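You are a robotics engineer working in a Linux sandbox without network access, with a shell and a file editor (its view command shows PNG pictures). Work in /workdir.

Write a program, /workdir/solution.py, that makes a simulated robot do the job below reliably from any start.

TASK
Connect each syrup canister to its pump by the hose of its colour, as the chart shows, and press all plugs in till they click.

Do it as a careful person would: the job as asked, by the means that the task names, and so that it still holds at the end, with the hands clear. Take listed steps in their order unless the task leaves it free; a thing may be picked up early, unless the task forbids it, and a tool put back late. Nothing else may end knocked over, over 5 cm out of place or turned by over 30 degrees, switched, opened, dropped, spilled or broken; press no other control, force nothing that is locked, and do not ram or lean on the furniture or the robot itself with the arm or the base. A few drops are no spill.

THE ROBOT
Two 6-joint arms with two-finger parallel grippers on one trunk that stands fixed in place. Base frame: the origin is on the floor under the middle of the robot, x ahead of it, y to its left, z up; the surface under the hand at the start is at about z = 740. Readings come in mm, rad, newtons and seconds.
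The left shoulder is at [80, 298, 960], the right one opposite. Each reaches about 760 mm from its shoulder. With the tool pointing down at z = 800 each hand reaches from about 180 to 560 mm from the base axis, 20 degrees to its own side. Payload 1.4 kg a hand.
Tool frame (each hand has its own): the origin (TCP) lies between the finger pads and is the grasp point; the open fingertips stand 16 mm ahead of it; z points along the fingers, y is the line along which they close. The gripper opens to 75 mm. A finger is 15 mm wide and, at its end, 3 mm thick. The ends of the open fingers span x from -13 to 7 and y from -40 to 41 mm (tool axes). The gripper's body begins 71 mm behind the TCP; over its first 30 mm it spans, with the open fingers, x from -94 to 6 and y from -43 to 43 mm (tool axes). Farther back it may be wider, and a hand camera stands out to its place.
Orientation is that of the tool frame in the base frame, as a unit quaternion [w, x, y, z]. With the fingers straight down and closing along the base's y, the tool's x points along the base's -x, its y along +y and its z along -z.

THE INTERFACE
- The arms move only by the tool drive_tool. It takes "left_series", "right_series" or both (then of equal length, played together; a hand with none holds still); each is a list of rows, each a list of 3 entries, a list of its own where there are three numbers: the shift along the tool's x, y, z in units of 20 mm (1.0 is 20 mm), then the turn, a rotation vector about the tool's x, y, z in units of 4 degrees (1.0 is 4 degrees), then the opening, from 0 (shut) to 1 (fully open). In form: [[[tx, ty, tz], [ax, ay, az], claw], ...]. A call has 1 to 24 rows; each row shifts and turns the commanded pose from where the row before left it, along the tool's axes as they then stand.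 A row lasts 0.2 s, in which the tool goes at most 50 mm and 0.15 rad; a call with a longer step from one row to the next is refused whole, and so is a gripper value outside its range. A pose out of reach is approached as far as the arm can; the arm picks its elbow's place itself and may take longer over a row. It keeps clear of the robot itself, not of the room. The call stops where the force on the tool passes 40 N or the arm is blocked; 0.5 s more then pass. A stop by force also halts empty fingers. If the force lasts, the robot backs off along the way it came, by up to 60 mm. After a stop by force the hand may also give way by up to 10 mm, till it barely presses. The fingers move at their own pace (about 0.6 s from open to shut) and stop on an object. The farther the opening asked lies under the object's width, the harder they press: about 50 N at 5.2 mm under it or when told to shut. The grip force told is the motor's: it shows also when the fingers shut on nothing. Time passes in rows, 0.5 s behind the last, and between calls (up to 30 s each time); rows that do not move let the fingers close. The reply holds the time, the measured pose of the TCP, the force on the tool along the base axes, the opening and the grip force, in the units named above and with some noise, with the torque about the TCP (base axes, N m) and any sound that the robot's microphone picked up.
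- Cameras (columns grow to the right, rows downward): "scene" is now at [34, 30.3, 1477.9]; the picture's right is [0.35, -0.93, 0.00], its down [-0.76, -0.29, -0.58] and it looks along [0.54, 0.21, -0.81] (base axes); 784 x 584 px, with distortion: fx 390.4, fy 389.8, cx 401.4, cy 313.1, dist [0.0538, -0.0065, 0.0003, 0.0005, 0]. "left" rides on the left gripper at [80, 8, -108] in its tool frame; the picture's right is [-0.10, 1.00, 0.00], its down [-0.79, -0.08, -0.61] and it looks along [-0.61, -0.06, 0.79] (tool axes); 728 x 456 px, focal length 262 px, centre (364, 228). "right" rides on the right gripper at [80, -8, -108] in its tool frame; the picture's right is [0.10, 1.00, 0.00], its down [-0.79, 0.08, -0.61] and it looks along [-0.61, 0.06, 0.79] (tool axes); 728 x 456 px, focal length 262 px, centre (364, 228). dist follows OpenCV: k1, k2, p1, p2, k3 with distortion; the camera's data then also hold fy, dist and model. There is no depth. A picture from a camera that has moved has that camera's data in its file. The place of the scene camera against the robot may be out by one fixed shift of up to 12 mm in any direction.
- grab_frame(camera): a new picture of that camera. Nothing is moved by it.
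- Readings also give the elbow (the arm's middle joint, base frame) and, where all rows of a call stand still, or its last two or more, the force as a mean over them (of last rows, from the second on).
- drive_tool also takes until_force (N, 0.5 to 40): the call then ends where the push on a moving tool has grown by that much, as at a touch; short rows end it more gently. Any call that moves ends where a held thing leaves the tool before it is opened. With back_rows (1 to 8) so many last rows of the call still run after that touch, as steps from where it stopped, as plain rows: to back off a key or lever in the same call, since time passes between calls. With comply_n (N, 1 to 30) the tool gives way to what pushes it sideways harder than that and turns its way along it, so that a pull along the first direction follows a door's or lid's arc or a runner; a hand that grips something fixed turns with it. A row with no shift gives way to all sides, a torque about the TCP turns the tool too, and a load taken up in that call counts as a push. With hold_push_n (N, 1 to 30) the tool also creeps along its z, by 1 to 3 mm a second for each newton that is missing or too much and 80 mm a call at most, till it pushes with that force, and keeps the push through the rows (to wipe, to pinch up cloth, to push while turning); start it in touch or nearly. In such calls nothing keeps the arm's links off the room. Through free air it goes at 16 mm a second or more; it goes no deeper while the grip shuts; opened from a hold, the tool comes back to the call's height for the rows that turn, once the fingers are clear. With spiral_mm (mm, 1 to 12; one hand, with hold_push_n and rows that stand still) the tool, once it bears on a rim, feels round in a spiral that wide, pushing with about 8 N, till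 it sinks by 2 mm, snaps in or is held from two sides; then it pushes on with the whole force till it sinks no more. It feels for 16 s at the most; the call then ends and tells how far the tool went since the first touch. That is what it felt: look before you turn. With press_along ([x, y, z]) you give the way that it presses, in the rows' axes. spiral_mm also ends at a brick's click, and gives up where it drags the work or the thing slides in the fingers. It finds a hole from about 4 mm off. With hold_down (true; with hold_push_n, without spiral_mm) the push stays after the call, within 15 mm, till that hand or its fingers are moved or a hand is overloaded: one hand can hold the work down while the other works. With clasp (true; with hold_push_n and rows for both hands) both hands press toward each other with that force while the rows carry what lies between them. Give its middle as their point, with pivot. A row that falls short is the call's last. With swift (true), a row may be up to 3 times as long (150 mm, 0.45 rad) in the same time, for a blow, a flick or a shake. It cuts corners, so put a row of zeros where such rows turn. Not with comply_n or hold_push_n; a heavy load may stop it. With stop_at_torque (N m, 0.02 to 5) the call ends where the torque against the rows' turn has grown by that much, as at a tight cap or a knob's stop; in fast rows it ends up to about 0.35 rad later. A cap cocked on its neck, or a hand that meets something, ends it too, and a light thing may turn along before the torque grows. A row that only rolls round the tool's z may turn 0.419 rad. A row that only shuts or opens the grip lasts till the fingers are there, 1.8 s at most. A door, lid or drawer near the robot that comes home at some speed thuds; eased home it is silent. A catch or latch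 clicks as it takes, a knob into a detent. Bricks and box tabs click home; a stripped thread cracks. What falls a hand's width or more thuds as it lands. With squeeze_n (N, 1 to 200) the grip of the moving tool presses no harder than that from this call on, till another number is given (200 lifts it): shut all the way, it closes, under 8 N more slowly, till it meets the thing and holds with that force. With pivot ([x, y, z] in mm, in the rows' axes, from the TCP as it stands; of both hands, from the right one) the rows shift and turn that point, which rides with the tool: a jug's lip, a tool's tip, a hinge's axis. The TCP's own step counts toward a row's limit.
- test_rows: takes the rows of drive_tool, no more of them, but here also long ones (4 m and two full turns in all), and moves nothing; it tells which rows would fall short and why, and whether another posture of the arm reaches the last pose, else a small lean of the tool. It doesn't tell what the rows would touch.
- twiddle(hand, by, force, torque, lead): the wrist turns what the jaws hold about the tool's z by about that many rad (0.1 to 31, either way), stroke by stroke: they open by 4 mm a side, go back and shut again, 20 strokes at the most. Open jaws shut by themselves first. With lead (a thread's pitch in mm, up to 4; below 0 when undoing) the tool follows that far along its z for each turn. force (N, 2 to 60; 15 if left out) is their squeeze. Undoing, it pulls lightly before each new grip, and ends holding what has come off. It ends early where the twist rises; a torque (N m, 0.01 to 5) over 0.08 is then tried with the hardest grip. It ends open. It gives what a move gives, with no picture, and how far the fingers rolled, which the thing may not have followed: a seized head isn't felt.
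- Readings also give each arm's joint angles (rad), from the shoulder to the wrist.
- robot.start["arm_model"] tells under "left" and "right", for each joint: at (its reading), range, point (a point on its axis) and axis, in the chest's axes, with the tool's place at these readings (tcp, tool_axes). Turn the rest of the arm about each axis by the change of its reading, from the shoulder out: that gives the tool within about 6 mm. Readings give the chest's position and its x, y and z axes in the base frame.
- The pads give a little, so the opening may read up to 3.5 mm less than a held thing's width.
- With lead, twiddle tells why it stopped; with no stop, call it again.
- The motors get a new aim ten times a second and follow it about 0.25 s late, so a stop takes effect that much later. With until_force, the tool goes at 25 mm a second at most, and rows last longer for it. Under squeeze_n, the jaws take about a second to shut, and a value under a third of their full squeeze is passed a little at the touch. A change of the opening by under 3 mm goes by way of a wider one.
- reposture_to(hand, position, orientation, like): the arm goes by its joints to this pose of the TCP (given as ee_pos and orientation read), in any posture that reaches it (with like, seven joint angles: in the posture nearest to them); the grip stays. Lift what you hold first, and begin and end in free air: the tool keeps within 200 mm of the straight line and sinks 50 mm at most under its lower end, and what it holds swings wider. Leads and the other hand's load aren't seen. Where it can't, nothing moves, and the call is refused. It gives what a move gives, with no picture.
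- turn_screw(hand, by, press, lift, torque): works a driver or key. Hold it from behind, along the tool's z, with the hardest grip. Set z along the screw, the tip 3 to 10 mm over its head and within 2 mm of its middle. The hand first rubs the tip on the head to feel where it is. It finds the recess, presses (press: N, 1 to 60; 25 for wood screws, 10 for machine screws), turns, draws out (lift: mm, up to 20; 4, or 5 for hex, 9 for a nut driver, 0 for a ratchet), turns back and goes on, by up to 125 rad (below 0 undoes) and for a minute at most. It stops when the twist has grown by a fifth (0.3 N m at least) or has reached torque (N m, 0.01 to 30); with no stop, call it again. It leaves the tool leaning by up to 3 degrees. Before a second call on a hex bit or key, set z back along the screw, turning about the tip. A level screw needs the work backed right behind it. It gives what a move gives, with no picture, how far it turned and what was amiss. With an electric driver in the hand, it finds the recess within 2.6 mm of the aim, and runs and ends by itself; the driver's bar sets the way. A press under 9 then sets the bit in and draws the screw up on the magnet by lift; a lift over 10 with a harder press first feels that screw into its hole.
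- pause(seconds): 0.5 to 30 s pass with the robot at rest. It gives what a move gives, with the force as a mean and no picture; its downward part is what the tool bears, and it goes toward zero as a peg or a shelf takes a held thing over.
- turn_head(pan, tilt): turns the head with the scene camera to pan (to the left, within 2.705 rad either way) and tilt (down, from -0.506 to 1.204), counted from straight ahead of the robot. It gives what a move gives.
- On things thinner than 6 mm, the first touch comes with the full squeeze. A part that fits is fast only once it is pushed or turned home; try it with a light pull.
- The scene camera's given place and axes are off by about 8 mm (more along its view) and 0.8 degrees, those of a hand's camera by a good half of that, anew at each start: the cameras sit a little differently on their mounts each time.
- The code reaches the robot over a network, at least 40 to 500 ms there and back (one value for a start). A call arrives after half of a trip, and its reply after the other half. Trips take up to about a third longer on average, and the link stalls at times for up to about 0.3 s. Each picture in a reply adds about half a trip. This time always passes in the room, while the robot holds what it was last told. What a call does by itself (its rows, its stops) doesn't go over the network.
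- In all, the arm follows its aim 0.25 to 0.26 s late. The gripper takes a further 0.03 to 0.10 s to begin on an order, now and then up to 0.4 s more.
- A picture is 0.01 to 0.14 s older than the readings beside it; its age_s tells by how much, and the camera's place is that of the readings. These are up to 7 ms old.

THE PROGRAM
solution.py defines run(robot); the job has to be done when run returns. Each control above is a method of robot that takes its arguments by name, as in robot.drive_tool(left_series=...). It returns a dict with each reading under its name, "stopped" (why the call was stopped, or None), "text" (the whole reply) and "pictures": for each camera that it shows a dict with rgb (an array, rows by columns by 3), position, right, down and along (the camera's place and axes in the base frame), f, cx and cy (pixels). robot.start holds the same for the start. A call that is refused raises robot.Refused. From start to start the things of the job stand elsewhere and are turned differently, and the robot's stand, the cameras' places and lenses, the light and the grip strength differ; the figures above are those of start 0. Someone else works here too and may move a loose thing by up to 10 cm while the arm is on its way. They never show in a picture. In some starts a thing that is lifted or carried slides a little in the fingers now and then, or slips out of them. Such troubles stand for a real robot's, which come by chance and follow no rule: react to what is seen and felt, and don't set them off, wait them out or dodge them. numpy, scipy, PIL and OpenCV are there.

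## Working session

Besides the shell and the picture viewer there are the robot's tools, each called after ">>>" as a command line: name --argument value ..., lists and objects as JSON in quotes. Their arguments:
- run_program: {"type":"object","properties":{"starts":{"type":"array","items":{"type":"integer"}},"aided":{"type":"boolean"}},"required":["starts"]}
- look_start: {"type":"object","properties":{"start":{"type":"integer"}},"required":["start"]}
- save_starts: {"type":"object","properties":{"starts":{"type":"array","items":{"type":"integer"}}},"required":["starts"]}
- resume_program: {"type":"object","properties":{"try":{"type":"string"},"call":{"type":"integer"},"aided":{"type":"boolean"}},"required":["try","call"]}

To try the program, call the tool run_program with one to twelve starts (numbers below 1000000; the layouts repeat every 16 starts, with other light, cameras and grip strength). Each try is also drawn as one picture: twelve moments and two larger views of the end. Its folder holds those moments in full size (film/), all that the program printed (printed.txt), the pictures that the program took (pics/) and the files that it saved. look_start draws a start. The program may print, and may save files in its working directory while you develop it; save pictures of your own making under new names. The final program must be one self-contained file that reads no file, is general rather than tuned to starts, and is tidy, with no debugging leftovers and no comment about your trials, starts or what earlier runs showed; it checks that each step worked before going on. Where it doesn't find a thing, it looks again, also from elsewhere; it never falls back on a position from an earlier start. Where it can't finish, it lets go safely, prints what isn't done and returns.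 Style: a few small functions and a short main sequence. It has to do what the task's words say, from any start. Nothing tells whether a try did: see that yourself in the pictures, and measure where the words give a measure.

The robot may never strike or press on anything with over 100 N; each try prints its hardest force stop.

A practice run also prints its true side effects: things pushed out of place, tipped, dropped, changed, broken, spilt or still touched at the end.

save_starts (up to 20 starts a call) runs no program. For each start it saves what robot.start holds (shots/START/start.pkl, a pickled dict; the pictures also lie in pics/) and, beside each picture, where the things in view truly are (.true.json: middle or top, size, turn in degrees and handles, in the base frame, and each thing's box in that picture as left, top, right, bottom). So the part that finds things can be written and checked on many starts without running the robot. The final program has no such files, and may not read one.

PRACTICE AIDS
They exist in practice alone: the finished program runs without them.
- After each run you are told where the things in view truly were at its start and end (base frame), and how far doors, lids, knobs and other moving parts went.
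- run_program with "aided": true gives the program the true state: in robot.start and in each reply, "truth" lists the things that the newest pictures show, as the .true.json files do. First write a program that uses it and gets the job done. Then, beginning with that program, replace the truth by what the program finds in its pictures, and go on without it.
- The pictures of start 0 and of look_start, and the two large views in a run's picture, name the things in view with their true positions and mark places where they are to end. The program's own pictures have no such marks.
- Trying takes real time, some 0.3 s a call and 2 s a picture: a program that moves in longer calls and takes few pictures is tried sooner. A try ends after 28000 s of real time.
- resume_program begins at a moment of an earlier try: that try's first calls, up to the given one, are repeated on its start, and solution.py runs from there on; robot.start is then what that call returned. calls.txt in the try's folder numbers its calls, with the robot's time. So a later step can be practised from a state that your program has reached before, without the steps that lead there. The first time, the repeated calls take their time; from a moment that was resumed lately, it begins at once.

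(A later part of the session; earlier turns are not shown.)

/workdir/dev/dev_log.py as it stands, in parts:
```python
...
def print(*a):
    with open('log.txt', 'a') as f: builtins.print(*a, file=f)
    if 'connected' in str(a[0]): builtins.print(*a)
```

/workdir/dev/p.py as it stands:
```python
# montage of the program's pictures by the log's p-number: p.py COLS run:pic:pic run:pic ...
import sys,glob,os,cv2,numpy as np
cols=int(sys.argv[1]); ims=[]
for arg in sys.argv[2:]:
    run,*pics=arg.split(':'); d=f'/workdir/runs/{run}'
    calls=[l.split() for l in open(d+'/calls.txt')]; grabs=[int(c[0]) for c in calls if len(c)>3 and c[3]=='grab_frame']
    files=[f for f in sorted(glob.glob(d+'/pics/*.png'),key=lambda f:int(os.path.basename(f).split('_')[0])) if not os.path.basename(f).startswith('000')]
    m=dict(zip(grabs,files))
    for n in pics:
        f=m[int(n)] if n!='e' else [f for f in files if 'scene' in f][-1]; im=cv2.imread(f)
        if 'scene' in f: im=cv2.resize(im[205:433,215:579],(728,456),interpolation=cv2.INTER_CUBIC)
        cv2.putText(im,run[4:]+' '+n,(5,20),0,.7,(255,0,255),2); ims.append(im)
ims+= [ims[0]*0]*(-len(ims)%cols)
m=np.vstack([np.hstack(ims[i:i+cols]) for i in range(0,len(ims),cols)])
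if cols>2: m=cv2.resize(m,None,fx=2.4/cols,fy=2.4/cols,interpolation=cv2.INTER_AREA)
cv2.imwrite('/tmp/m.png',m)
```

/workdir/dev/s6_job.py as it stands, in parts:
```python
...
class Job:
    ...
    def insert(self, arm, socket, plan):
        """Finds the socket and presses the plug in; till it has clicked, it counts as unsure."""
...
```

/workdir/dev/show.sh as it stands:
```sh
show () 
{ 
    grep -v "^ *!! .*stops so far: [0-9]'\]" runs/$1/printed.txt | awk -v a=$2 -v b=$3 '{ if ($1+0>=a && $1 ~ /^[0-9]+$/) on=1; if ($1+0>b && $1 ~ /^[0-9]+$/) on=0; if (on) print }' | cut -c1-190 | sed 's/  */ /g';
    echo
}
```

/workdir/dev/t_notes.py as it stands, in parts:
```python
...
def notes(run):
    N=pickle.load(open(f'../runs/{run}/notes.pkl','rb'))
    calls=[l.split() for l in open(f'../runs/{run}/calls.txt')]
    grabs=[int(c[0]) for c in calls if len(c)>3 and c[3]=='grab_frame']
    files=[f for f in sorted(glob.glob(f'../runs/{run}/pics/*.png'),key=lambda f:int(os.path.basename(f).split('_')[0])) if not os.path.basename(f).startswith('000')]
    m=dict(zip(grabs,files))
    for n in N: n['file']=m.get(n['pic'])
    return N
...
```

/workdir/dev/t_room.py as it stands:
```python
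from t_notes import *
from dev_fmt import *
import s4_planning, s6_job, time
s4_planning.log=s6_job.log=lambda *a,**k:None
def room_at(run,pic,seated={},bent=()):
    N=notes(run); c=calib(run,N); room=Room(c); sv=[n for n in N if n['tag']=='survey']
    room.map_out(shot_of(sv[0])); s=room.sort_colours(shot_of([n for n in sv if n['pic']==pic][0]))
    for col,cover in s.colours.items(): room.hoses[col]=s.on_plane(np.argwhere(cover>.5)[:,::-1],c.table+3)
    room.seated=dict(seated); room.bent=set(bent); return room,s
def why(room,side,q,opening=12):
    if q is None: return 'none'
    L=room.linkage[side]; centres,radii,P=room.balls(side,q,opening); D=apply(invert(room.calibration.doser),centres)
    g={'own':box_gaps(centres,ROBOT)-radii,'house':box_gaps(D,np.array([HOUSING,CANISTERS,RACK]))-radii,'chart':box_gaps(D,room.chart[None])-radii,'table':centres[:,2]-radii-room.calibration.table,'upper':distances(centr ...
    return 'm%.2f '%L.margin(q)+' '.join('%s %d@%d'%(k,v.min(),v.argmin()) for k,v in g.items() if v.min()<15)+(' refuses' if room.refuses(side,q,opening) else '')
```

```bash
cd /workdir; source dev/show.sh; show 024_start21 566 650 | grep "view\|candidate" | cut -c1-170; grep -n grab_frame runs/024_start21/calls.txt | awk '$1>235 && $1<330' | cut -c1-60 | tr '\n' ';'; cat > /tmp/a.py <<'E'
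import sys; sys.path.insert(0,'/workdir/dev')
import os; os.chdir('/workdir/dev')
from t_room import *
N=notes('024_start21')
print([(n['tag'],n['pic'],n.get('camera')) for n in N if 235<n['pic']<330])
E
python3 /tmp/a.py; cat dev/s2_calibration.py
```

```text
 566 c241 p241 candidate orange Plug([276.9 -28.5 746.2] yaw -139 dip 1 q 0.82) Plan(STAGE left a-90 cost 16.5 g 5.2 open 34 roll 0 s 0.0 goal [234. 89.] dir -91) 0.0 0
 566 c241 p241 candidate orange Plug([290.4 1.3 798.8] yaw 40 dip -0 q 0.56) Plan(direct left a60 cost 3.1 g 2.6 open 30 roll -25 s 0.0 goal [436. 151.] dir -1) 0.0 0
 577 c244 p244 side view Plug([279.6 -30.7 755.7] yaw -134 dip 43 q 0.83) Plug([278.7 -30.4 756.6] yaw -126 dip 47 q 0.82)
 589 c247 p247 candidate orange Plug([276.9 -28.6 746.2] yaw -139 dip 1 q 0.81) Plan(STAGE left a-90 cost 16.5 g 5.2 open 34 roll 0 s 0.0 goal [234. 89.] dir -91) 0.0 0
 589 c247 p247 candidate orange Plug([278.7 -30.4 756.6] yaw -126 dip 47 q 0.82) None 0.0 0
 602 c250 p250 side view Plug([277.2 -38.1 746.3] yaw -176 dip 2 q 0.66) Plug([275.6 -31.5 756.8] yaw -128 dip 48 q 0.75)
 616 c254 p254 candidate orange Plug([275.6 -31.5 756.8] yaw -128 dip 48 q 0.75) None 0.0 0
 616 c254 p254 candidate orange Plug([278.7 -30.4 756.6] yaw -126 dip 47 q 0.82) None 0.0 0
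 647 c262 p260 candidate orange Plug([275.6 -31.5 756.8] yaw -128 dip 48 q 0.75) None 0.0 0
23:23 60.3 s grab_frame;25:25 63.4 s grab_frame;27:27 69.1 s grab_frame;29:29 74.2 s grab_frame;31:31 78.2 s grab_frame;241:241 566.2 s grab_frame;244:244 577.8 s grab_frame;247:247 589.7 s grab_frame;250:250 602.8 s grab_frame;254:254 616.8 s grab_frame;256:256 629.2 s grab_frame;260:260 641.4 s grab_frame;270:270 676.6 s grab_frame;288:288 723.9 s grab_frame;290:290 737.2 s grab_frame;292:292 740.6 s grab_frame;300:300 758.4 s grab_frame;312:312 782.5 s grab_frame;315:315 794.4 s grab_frame;319:319 807.0 s grab_frame;321:321 813.9 s grab_frame;326:326 830.7 s grab_frame;[('survey', 241, 'scene'), ('side view', 244, 'left'), ('survey', 247, 'scene'), ('side view', 250, 'left'), ('survey', 254, 'scene'), ('survey', 270, 'scene'), ('survey', 288, 'scene'), ('side view', 290, 'left'), ('top view', 292, 'left'), ('hover', 300, 'left'), ('survey', 312, 'scene'), ('side view', 315, 'right'), ('survey', 319, 'scene')]
from s1_geometry import *

# ---------------------------------------------------------------- cameras and their calibration

class Shot:
    """A picture without distortion. Its camera truly stands at T, and is read to stand at read."""

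    def __init__(self, camera, picture, play=0.0):
        self.camera, self.play = camera, play
        self.rgb, self.f = np.ascontiguousarray(picture["rgb"]), picture["f"]
        self.centre = np.array([picture["cx"], picture["cy"]])
        if "dist" in picture:
            K = np.array([[self.f, 0, self.centre[0]], [0, self.f, self.centre[1]], [0, 0, 1]])
            lens = K * [1, picture["fy"] / self.f, 1]
            self.rgb = cv2.undistort(self.rgb, lens, np.array(picture["dist"], float), None, K)
        self.read = pose_from_axes([picture[k] for k in ("right", "down", "along")], picture["position"])
        self.T = self.read
        self.marks, self.pixels = [], np.zeros((0, 2))
        self.colours = None

    def project(self, points, T=None):
        Q = apply(invert(self.T if T is None else T), points)
        return Q[..., :2] / np.maximum(Q[..., 2:], 1) * self.f + self.centre

    def rays(self, pixels):
        """The lines of sight, scaled to a depth of 1 mm."""
        flat = (np.asarray(pixels) - self.centre) / self.f
        return flat @ self.T[:3, :2].T + self.T[:3, 2]

    def depth_at(self, pixels, z):
        """The depth at which the lines of sight come down to the height z."""
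        return (self.T[2, 3] - z) / np.maximum(-self.rays(pixels)[..., 2], 1e-6)

    def on_plane(self, pixels, z):
        return self.T[:3, 3] + self.rays(pixels) * self.depth_at(pixels, z)[..., None]

    def sample(self, points):
        """The picture's colours at a grid of points."""
        return cv2.remap(self.rgb, self.project(points).astype(np.float32), None, cv2.INTER_LINEAR)

    def inside(self, pixels, border=4):
        return np.all((pixels > border) & (pixels < np.array(self.rgb.shape[1::-1]) - border), axis=-1)

    def sensitivity(self, points, T):
        """How the pixels of points change as the camera at T shifts and turns about the base axes."""
        arms = points - T[:3, 3]
        Q = arms @ T[:3, :3]
        rows = (T[:3, :2].T - (Q[:, :2] / Q[:, 2:])[:, :, None] * T[:3, 2]) * (self.f / Q[:, 2])[:, None, None]
        return np.concatenate([-rows, np.cross(rows, arms[:, None])], axis=2)


def nudged(T, twist):
    return pose(turn(twist[3:]) @ T[:3, :3], T[:3, 3] + twist[:3])


def dark_spots(rgb):
    """The middles of small dark patches on a light ground."""
    grey = cv2.GaussianBlur(rgb.astype(np.float32).mean(2), (0, 0), 0.6)
    ground = cv2.morphologyEx(grey, cv2.MORPH_CLOSE, cv2.getStructuringElement(cv2.MORPH_ELLIPSE, (27, 27)))
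    dark = 1 - grey / np.maximum(ground, 1)
    count, labels, stats, _ = cv2.connectedComponentsWithStats(((dark > 0.35) & (ground > 70)).astype(np.uint8))
    spots = [[-1e4, -1e4]]
    for i, (x, y, w, h, area) in enumerate(stats):
        if 3 <= area <= 600 and area >= 0.5 * w * h and max(w, h) <= 34 and min(x, y) >= 3:
            window = np.s_[y - 2:y + h + 2, x - 2:x + w + 2]
            patch = cv2.dilate((labels[window] == i).astype(np.uint8), np.ones((3, 3)))
            m = cv2.moments(np.clip(dark[window] - 0.15, 0, 1) * patch)
            spots.append([x - 2 + m["m10"] / m["m00"], y - 2 + m["m01"] / m["m00"]])
    return np.array(spots)


def distances(a, b):
    return np.linalg.norm(a[:, None] - b[None], axis=-1)


def find_doser(shot):
    """The doser's rough pose from its two rows of sockets in a scene picture."""
    spots = dark_spots(shot.rgb)
    places = shot.on_plane(spots, NOMINAL_TABLE + DOSER_HEIGHT)
    best, found = 6.5, None
    for a, b in zip(*np.nonzero(abs(distances(places, places) - 56) < 4)):
        along = places[a] - places[b]
        R = turn(np.arctan2(-along[0], along[1]) * UP)
        for mark in MARKS[:5] if along[1] > 40 else []:
            T = pose(R, places[a] - R @ mark)
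            score = np.exp(-(distances(shot.project(apply(T, MARKS[:12])), spots).min(1) / 3) ** 2).sum()
            if score > best:
                best, found = score, T
    if found is None:
        raise Trouble("the doser is not seen")
    return found


def fingertip_pixels(shots, expected):
    """Where the tips of the open fingers show; they are dark in all pictures of their hand."""
    brightest = np.sort([s.rgb.mean(2) for s in shots], axis=0)[-2].astype(np.float32)
    tips = []
    for u, v in expected.astype(int):
        window = cv2.resize(brightest[v - 30:v + 30, u - 30:u + 30], None, fx=4, fy=4)
        dark = window < (np.percentile(window, 5) + np.percentile(window, 80)) / 2
        _, labels, stats, _ = cv2.connectedComponentsWithStats(dark.astype(np.uint8))
        rows, columns = np.nonzero(labels == 1 + stats[1:, 4].argmax())
        top = rows < rows.min() + 10
        tips.append(np.array([columns[top].mean() - 1.5, rows[top].mean() - 1.5]) / 4 + [u - 30, v - 30])
    return np.array(tips)


class Calibration:
    """Fits the doser's pose, the errors of the joints and those of the camera mounts to all pictures."""

    MOUNT = {"scene": slice(4, 10), "left": slice(10, 16), "right": slice(28, 34)}
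    OFFSET = {"left": slice(16, 22), "right": slice(34, 40)}
    SAG = {"left": slice(22, 28), "right": slice(40, 46)}
    SHAKE = np.diag([0.3] * 3 + [0.001] * 3) ** 2
    PIXEL = 0.2
    FINGERTIPS = np.array([[5.0, -39.0, 15.0], [5.0, 39.0, 15.0]])

    def __init__(self, start):
        self.linkage = {s: Linkage(start, s) for s in SIDES}
        self.mount = {s: invert(self.linkage[s].tool0) @ Shot(s, start["pictures"][s]).read for s in SIDES}
        arm = np.r_[np.zeros(12), np.radians([0, 0.04, 0.14, 0.25, 0.5, 0])]
        arm_spread = np.r_[3, 3, 7, [0.008] * 3, [0.03] * 6, np.radians([0.01, 0.04, 0.08, 0.2, 0.4, 0.3])]
        self.prior = np.r_[1e3, 0, NOMINAL_TABLE + DOSER_HEIGHT, np.zeros(7), arm, arm]
        self.spread = np.r_[25, 25, 5, 0.05, 10, 10, 15, [0.014] * 3, arm_spread, arm_spread]
        self.x, self.covariance = self.prior.copy(), np.diag(self.spread ** 2)
        self.shots, self.fingertips, self.covered = [], {}, []

    def begin(self, doser):
        self.x[:4] = self.prior[:4] = np.r_[doser[:3, 3], turn_vector(doser[:3, :3])[2]]

    @property
    def doser(self):
        return pose(turn(self.x[3] * UP), self.x[:3])

    @property
    def table(self):
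        return self.x[2] - DOSER_HEIGHT

    def joint_error(self, side, q, play=0.0):
        """What the joints truly have more than they read."""
        weight = self.linkage[side].weight(q)
        slack = np.radians([0, 0, 0, 0.09, 0.13, 0]) * np.tanh(weight / 0.1) + np.r_[play, np.zeros(5)]
        return self.x[self.OFFSET[side]] + self.x[self.SAG[side]] * weight + slack

    def mounted(self, camera, T):
        error = self.x[self.MOUNT[camera]]
        return T @ pose(turn(error[3:]), error[:3])

    def camera(self, name, read, play=0.0):
        """A camera's true pose, and how it moves against the doser with each fitted figure."""
        G = np.zeros((6, len(self.x)))
        if name == "scene":
            T = self.mounted(name, read)
        else:
            linkage = self.linkage[name]
            q = linkage.solve(read @ invert(self.mount[name]))
            tool, P, A = linkage.chain(q + self.joint_error(name, q, play))
            T = self.mounted(name, tool @ self.mount[name])
            G[:, self.OFFSET[name]] = np.vstack([np.cross(A, T[:3, 3] - P).T, A.T])
            G[:, self.SAG[name]] = G[:, self.OFFSET[name]] * linkage.weight(q)
        G[:, self.MOUNT[name]] = np.kron(np.eye(2), T[:3, :3])
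        G[:3, :3], G[:, 3] = -np.eye(3), -np.r_[np.cross(UP, T[:3, 3] - self.x[:3]), UP]
        return T, G

    def facing(self, T):
        """The uncovered marks that a camera at T faces."""
        sight = T[:3, 3] - apply(self.doser, MARKS)
        length = np.linalg.norm(sight, axis=1)
        steep = (sight * (MARK_NORMALS @ self.doser[:3, :3].T)).sum(1) > 0.17 * length
        return np.setdiff1d(np.nonzero(steep & (sight @ T[:3, 2] < -0.45 * length))[0], self.covered)

    def match(self, shot):
        """Tells which dark spot is which mark: each likely pair is grown by the next likeliest, and the best set wins."""
        T, G = self.camera(shot.camera, shot.read, shot.play)
        marks, spots = self.facing(T), dark_spots(shot.rgb)
        points, prior = apply(self.doser, MARKS[marks]), G @ self.covariance @ G.T + 4 * self.SHAKE

        def surprise(twist, C):
            J = shot.sensitivity(points, nudged(T, twist))
            miss = spots[None] - shot.project(points, nudged(T, twist))[:, None]
            S = J @ C @ J.transpose(0, 2, 1) + 0.25 * np.eye(2)
            return np.einsum("msi,mij,msj->ms", miss, np.linalg.inv(S), miss), np.log(np.linalg.det(S))[:, None], J, miss

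        def grow(pair):
            mine, theirs, twist, score = [], [], np.zeros(6), 0.0
            far, loose, J, miss = first
            while not mine or (far[pair] + loose[pair[0], 0] < 12 and pair[0] not in mine and pair[1] not in theirs):
                score += 12 - far[pair] - loose[pair[0], 0]
                mine, theirs = mine + [pair[0]], theirs + [pair[1]]
                H = J[mine].reshape(-1, 6)
                C = np.linalg.inv(np.linalg.inv(prior) + H.T @ H / 0.25)
                twist = C @ H.T @ (miss[mine, theirs].ravel() + H @ twist) / 0.25
                far, loose, J, miss = surprise(twist, C)
                far[mine], far[:, theirs] = np.inf, np.inf
                pair = np.unravel_index((far + loose).argmin(), far.shape)
            return score, mine, theirs

        if len(marks):
            first = surprise(np.zeros(6), prior)
            seeds = sorted(map(tuple, np.argwhere(first[0] < 16)), key=lambda pair: first[0][pair])[:80]
            _, mine, theirs = max(map(grow, seeds), default=(0, [], []))
            shot.marks, shot.pixels = marks[mine], spots[theirs]

    def misfit(self, shot, T):
        """The covariance, the sensitivity and the residuals of a picture's marks; stray marks weigh less."""
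        points = apply(self.doser, MARKS[shot.marks])
        J, e = shot.sensitivity(points, T).reshape(-1, 6), (shot.pixels - shot.project(points, T)).ravel()
        stray = e - J @ np.linalg.solve(J.T @ J + np.diag([1e-3] * 3 + [20] * 3), J.T @ e)
        return J @ self.SHAKE @ J.T + np.diag(self.PIXEL ** 2 + stray ** 2), J, e

    def refit(self, rounds=3):
        for _ in range(rounds):
            H = np.diag(self.spread ** -2)
            g = H @ (self.prior - self.x)
            for shot in self.shots:
                T, G = self.camera(shot.camera, shot.read, shot.play)
                S, J, e = self.misfit(shot, T)
                W = np.linalg.solve(S, J @ G).T
                H, g = H + W @ J @ G, g + W @ e
            for side, (shot, pixels) in self.fingertips.items():
                T, part = self.mounted(side, self.mount[side]), self.MOUNT[side]
                J = shot.sensitivity(self.FINGERTIPS, T).reshape(-1, 6) @ np.kron(np.eye(2), T[:3, :3]) / 0.5
                H[part, part] += J.T @ J
                g[part] += J.T @ (pixels - shot.project(self.FINGERTIPS, T)).ravel() / 0.5
            self.covariance = np.linalg.inv(H)
            self.x += self.covariance @ g

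    def place(self, shot):
        """Sets a picture's true pose and gives the shift that its own marks add to the model."""
        T, _ = self.camera(shot.camera, shot.read, shot.play)
        shot.T = T
        if len(shot.marks):
            S, J, e = self.misfit(shot, T)
            shot.T = nudged(T, self.SHAKE @ J.T @ np.linalg.solve(S, e))
        shot.correction = shot.T @ invert(T)

    def learn(self, shot):
        """Adds a picture. A camera's first one must show both ends of the row, so that no socket is mistaken."""
        self.match(shot)
        known = any(s.camera == shot.camera for s in self.shots)
        good = len(shot.marks) >= 3 if known else len(shot.marks) >= 8 and {0, 5} <= {m % 6 for m in shot.marks}
        if good:
            self.shots.append(shot)
            self.refit(2)
        elif not known:
            shot.marks = []
        self.place(shot)
        return good

    def learn_fingertips(self, side, shots):
        expected = shots[0].project(self.FINGERTIPS, self.mount[side])
        self.fingertips[side] = shots[0], fingertip_pixels(shots, expected)
        self.refit()
```

```bash
cd /workdir; source dev/show.sh; show 024_start21 1162 1207 | grep -v "truth" | cut -c1-190; show 024_start21 1598 1660 | grep -v "truth" | cut -c1-190; show 024_start24 516 560 | grep -v "press\|truth [lr]" | cut -c1-190;  show 024_start26 325 372 | grep -v "press\|truth [lr]\|pull" | cut -c1-190;
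```

```text
 1162 c472 p472 survey {3: 'purple', 11: 'purple', 1: 'red', 9: 'red'} set()
 1162 c472 p472 candidate yellow Plug([464.7 414.7 746.2] yaw 12 dip -1 q 0.89) Plan(STAGE left a-60 cost 6.7 g 0.0 open 22 roll 0 s 0.0 goal [238. 399.] dir 89) 7.8 0.1
 1162 c472 p472 candidate yellow Plug([183. 389.4 745.9] yaw -175 dip 0 q 0.57) Plan(direct left a55 cost 0.9 g 0.6 open 22 roll 0 s 0.3 goal [344. 95.] dir 29) 0.0 0.0
 1162 c472 p472 candidate green Plug([215.8 189.6 746. ] yaw -84 dip 1 q 0.85) Plan(direct left a70 cost 2.8 g 1.3 open 26 roll -13 s 0.6 goal [343. -17.] dir -31) 0.0 1.9
 1162 c472 p472 candidate green Plug([377.4 374.5 745.9] yaw -43 dip 0 q 0.80) Plan(direct left a70 cost 1.9 g 0.3 open 26 roll 0 s 0.6 goal [343. -17.] dir -31) 8.0 6.0
 1162 c472 p472 CHOSEN green 4 Plan(direct left a70 cost 2.8 g 1.3 open 26 roll -13 s 0.6 goal [343. -17.] dir -31)
 1175 c474 p474 side view None Plug([215.7 189.6 746. ] yaw -84 dip 1 q 0.41)
no green plug lies where one was expected
 1183 c477 p477 survey {3: 'purple', 11: 'purple', 1: 'red', 9: 'red'} set()
 1183 c477 p477 candidate yellow Plug([464.7 414.7 746.2] yaw 12 dip -1 q 0.88) Plan(STAGE left a-60 cost 6.7 g 0.0 open 22 roll 0 s 0.0 goal [238. 399.] dir 89) 7.6 0.1
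 1183 c477 p477 candidate yellow Plug([183. 389.2 745.9] yaw -175 dip 0 q 0.59) Plan(direct left a55 cost 0.9 g 0.6 open 22 roll 0 s 0.3 goal [344. 95.] dir 29) 0.0 0.0
 1183 c477 p477 candidate blue Plug([ 211.1 -173.1 746. ] yaw 130 dip 1 q 0.84) Plan(direct right a70 cost 1.0 g 0.0 open 22 roll 0 s 0.0 goal [342. -73.] dir -16) 0.0 1.9
 1183 c477 p477 candidate blue Plug([ 367.6 -356.3 746. ] yaw -148 dip 0 q 0.84) Plan(direct right a70 cost 1.0 g 0.0 open 22 roll 0 s 0.0 goal [342. -73.] dir -16) 0.0 6.1
 1183 c477 p477 candidate green Plug([377.6 374.2 745.9] yaw -43 dip 0 q 0.82) Plan(direct left a70 cost 1.9 g 0.3 open 26 roll 0 s 0.6 goal [343. -17.] dir -31) 8.0 6.0
 1183 c477 p477 candidate orange Plug([206.2 266.7 746.1] yaw -118 dip 2 q 0.84) Plan(direct left a75 cost 1.1 g 0.0 open 22 roll 0 s 1.1 goal [346. 207.] dir 29) 0.0 5.7
 1183 c477 p477 candidate orange Plug([417.9 408.3 746.3] yaw 41 dip -1 q 0.80) Plan(direct left a70 cost 5.4 g 4.1 open 34 roll 0 s 0.4 goal [346. 207.] dir 29) 7.1 1.0
 1183 c477 p477 candidate orange Plug([382.1 328.5 746.1] yaw 84 dip -1 q 0.49) Plan(STAGE left a-90 cost 6.1 g 0.0 open 22 roll 0 s 0.0 goal [237. 309.] dir -91) 0.0 5.7
 1183 c477 p477 candidate orange Plug([384.7 358.9 746.2] yaw 86 dip -1 q 0.48) Plan(direct left a75 cost 2.5 g 1.4 open 26 roll -13 s 1.1 goal [346. 207.] dir 29) 8.0 5.7
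 1183 c477 p477 CHOSEN yellow 2 Plan(direct left a55 cost 0.9 g 0.6 open 22 roll 0 s 0.3 goal [344. 95.] dir 29)
 1199 c479 p479 side view Plug([167.7 387.8 746.1] yaw -180 dip 1 q 0.88) Plug([168. 388. 746.1] yaw -179 dip 1 q 0.82)
 1199 c479 p479 revised None
the left hand cannot take the yellow plug as it lies

 1598 c642 p642 survey {3: 'purple', 11: 'purple', 1: 'red', 9: 'red', 4: 'green'} set()
 1598 c642 p642 candidate green Plug([ 219.6 -152.5 746. ] yaw 83 dip 1 q 0.91) Plan(direct right a75 cost 3.7 g 1.3 open 30 roll 0 s 2.5 goal [435. 94.] dir -1) 5.6 0
 1598 c642 p642 candidate green Plug([293.1 -90.9 799. ] yaw 50 dip 0 q 0.54) Plan(direct left a70 cost 4.8 g 2.3 open 26 roll 0 s 1.5 goal [435. 94.] dir -61) 0.0 0
 1598 c642 p642 candidate green Plug([ 265.2 -175. 745.9] yaw 61 dip -0 q 0.50) Plan(direct right a70 cost 4.5 g 1.6 open 30 roll 0 s 2.0 goal [435. 94.] dir -16) 8.0 0
 1598 c642 p642 CHOSEN green 8 Plan(direct right a75 cost 3.7 g 1.3 open 30 roll 0 s 2.5 goal [435. 94.] dir -1)
 1604 c644 p644 side view Plug([ 306.6 -105.9 758.6] yaw -96 dip 53 q 0.80) Plug([ 308.9 -103.4 756. ] yaw -115 dip 45 q 0.60)
 1604 c644 p644 revised Plan(direct right a60 cost 3.9 g 1.6 open 40 roll 15 s 1.8 goal [435. 94.] dir -16)
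 1611 c646 p646 top view Plug([ 218.1 -149.3 745.9] yaw 69 dip 0 q 0.48)
 1611 c646 p646 revised Plan(direct right a75 cost 5.5 g 3.1 open 30 roll 13 s 2.5 goal [435. 94.] dir -1)
 1622 c649 p649 top view Plug([ 225.4 -132.4 823.5] yaw 76 dip -22 q 0.46)
 1622 c649 p649 revised Plan(direct right a75 cost 2.8 g 0.3 open 22 roll 23 s 2.5 goal [435. 94.] dir -1)
 1626 c651 p651 top view Plug([ 309.4 -101.7 759.3] yaw -28 dip 66 q 0.22)
no green plug lies where one was expected
 1633 c654 p654 survey {3: 'purple', 11: 'purple', 1: 'red', 9: 'red', 4: 'green'} set()
 1633 c654 p654 candidate green Plug([293.1 -90.9 798.9] yaw 50 dip 0 q 0.53) Plan(direct left a70 cost 4.8 g 2.3 open 26 roll 0 s 1.5 goal [435. 94.] dir -61) 0.0 0
 1633 c654 p654 CHOSEN green 8 Plan(direct left a70 cost 4.8 g 2.3 open 26 roll 0 s 1.5 goal [435. 94.] dir -61)
 1644 c657 p657 side view Plug([ 220.4 -156.1 746.3] yaw 81 dip 3 q 0.87) Plug([ 220.3 -155.3 746.5] yaw 81 dip 4 q 0.86)
 1644 c657 p657 revised None
the left hand cannot take the green plug as it lies
not connected: yellow, orange, green, blue

 516 c258 p258 survey {4: 'green', 8: 'green', 2: 'yellow', 6: 'yellow', 5: 'blue', 10: 'blue', 0: 'orange'} set()
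 516 c258 p258 candidate orange Plug([340.4 -97.1 742.2] yaw -147 dip 1 q 0.77) Plan(STAGE left a-105 cost 10.9 g 0.8 open 26 roll 0 s 0.0 goal [271. 311.] dir 90) 5.2 0
 516 c258 p258 candidate orange Plug([354.9 -59.6 793.7] yaw -114 dip -0 q 0.55) Plan(direct right a60 cost 4.0 g 1.7 open 30 roll 25 s 1.8 goal [498. 106.] dir 15) 0.0 0
 516 c258 p258 CHOSEN orange 7 Plan(direct right a60 cost 4.0 g 1.7 open 30 roll 25 s 1.8 goal [498. 106.] dir 15)
 527 c261 p261 side view Plug([335.6 -90.7 742.7] yaw -106 dip 4 q 0.86) Plug([335. -96.1 753.5] yaw -116 dip 52 q 0.83)
 527 c261 p261 revised Plan(direct right a60 cost 3.3 g 1.0 open 40 roll 28 s 1.8 goal [498. 106.] dir 15)
 532 c263 p263 top view Plug([335.1 -96.1 754.3] yaw -115 dip 58 q 0.88)
 532 c263 p263 revised Plan(direct right a60 cost 3.2 g 0.9 open 40 roll 13 s 1.8 goal [498. 106.] dir 15)
 534 c265 p265 top view Plug([335.2 -96.1 754.2] yaw -114 dip 56 q 0.86)
 534 c265 p265 revised Plan(direct right a60 cost 3.2 g 0.9 open 40 roll 26 s 1.8 goal [498. 106.] dir 15)
 537 c267 p267 top view Plug([335.1 -95.9 754.2] yaw -116 dip 57 q 0.87)
 537 c267 p267 revised Plan(direct right a60 cost 3.2 g 0.9 open 40 roll 13 s 1.8 goal [498. 106.] dir 15)
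 540 c269 p269 top view Plug([335.3 -96.2 754.3] yaw -114 dip 56 q 0.87)
the right hand cannot take the orange plug as it lies
 truth scene [([405.0, 160.0, 808.0], -67.0, 2), ([332.0, -98.0, 759.0], 89.0, 31)]
 547 c272 p272 survey {4: 'green', 8: 'green', 2: 'yellow', 6: 'yellow', 5: 'blue', 10: 'blue', 0: 'orange'} set()
 547 c272 p272 candidate orange Plug([340.5 -97.1 742.2] yaw -146 dip 1 q 0.78) Plan(STAGE left a-105 cost 10.9 g 0.8 open 26 roll -0 s 0.0 goal [271. 311.] dir 90) 4.7 0
 547 c272 p272 candidate orange Plug([408.2 56.1 802.1] yaw 54 dip -0 q 0.60) Plan(direct left a55 cost 4.3 g 2.5 open 22 roll 0 s 1.9 goal [498. 106.] dir 15) 0.0 0
 547 c272 p272 candidate orange Plug([335.3 -96.2 754.3] yaw -114 dip 56 q 0.87) Plan(direct right a55 cost 2.8 g 0.9 open 40 roll 25 s 1.9 goal [498. 106.] dir 15) 3.8 0
 547 c272 p272 CHOSEN orange 7 Plan(direct right a55 cost 2.8 g 0.9 open 40 roll 25 s 1.9 goal [498. 106.] dir 15)
 557 c275 p275 side view Plug([336.4 -95.7 752.2] yaw -115 dip 46 q 0.88) Plug([336.2 -95.5 752.4] yaw -119 dip 47 q 0.81)
 557 c275 p275 revised Plan(direct right a60 cost 3.3 g 1.0 open 40 roll 32 s 1.8 goal [498. 106.] dir 15)

 325 c144 p139 shut 13.0 [ 0.35 -1. -1.47]
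 326 c145 p139 landing 1 [-149. -14. 104.] 8.5
 332 c147 p147 hover [11] [0.17 1.1 0.48] -1.5
 335 c149 p147 probe [2. 0.] [ 1. 0.55 -10.92]
 342 c152 p147 probe [-0.5 -0.69] [-2.19 -1.34 -9.36]
 362 c166 p147 regrip [ 0.4 -0.05 7.25] 12.5
 !! drive_tool None ['heard: snap']
 366 c168 p147 SEATED purple 11
```

```bash
cd /workdir; python3 dev/p.py 2 024_start21:474:642:644:646
```

```text
(no output)
```

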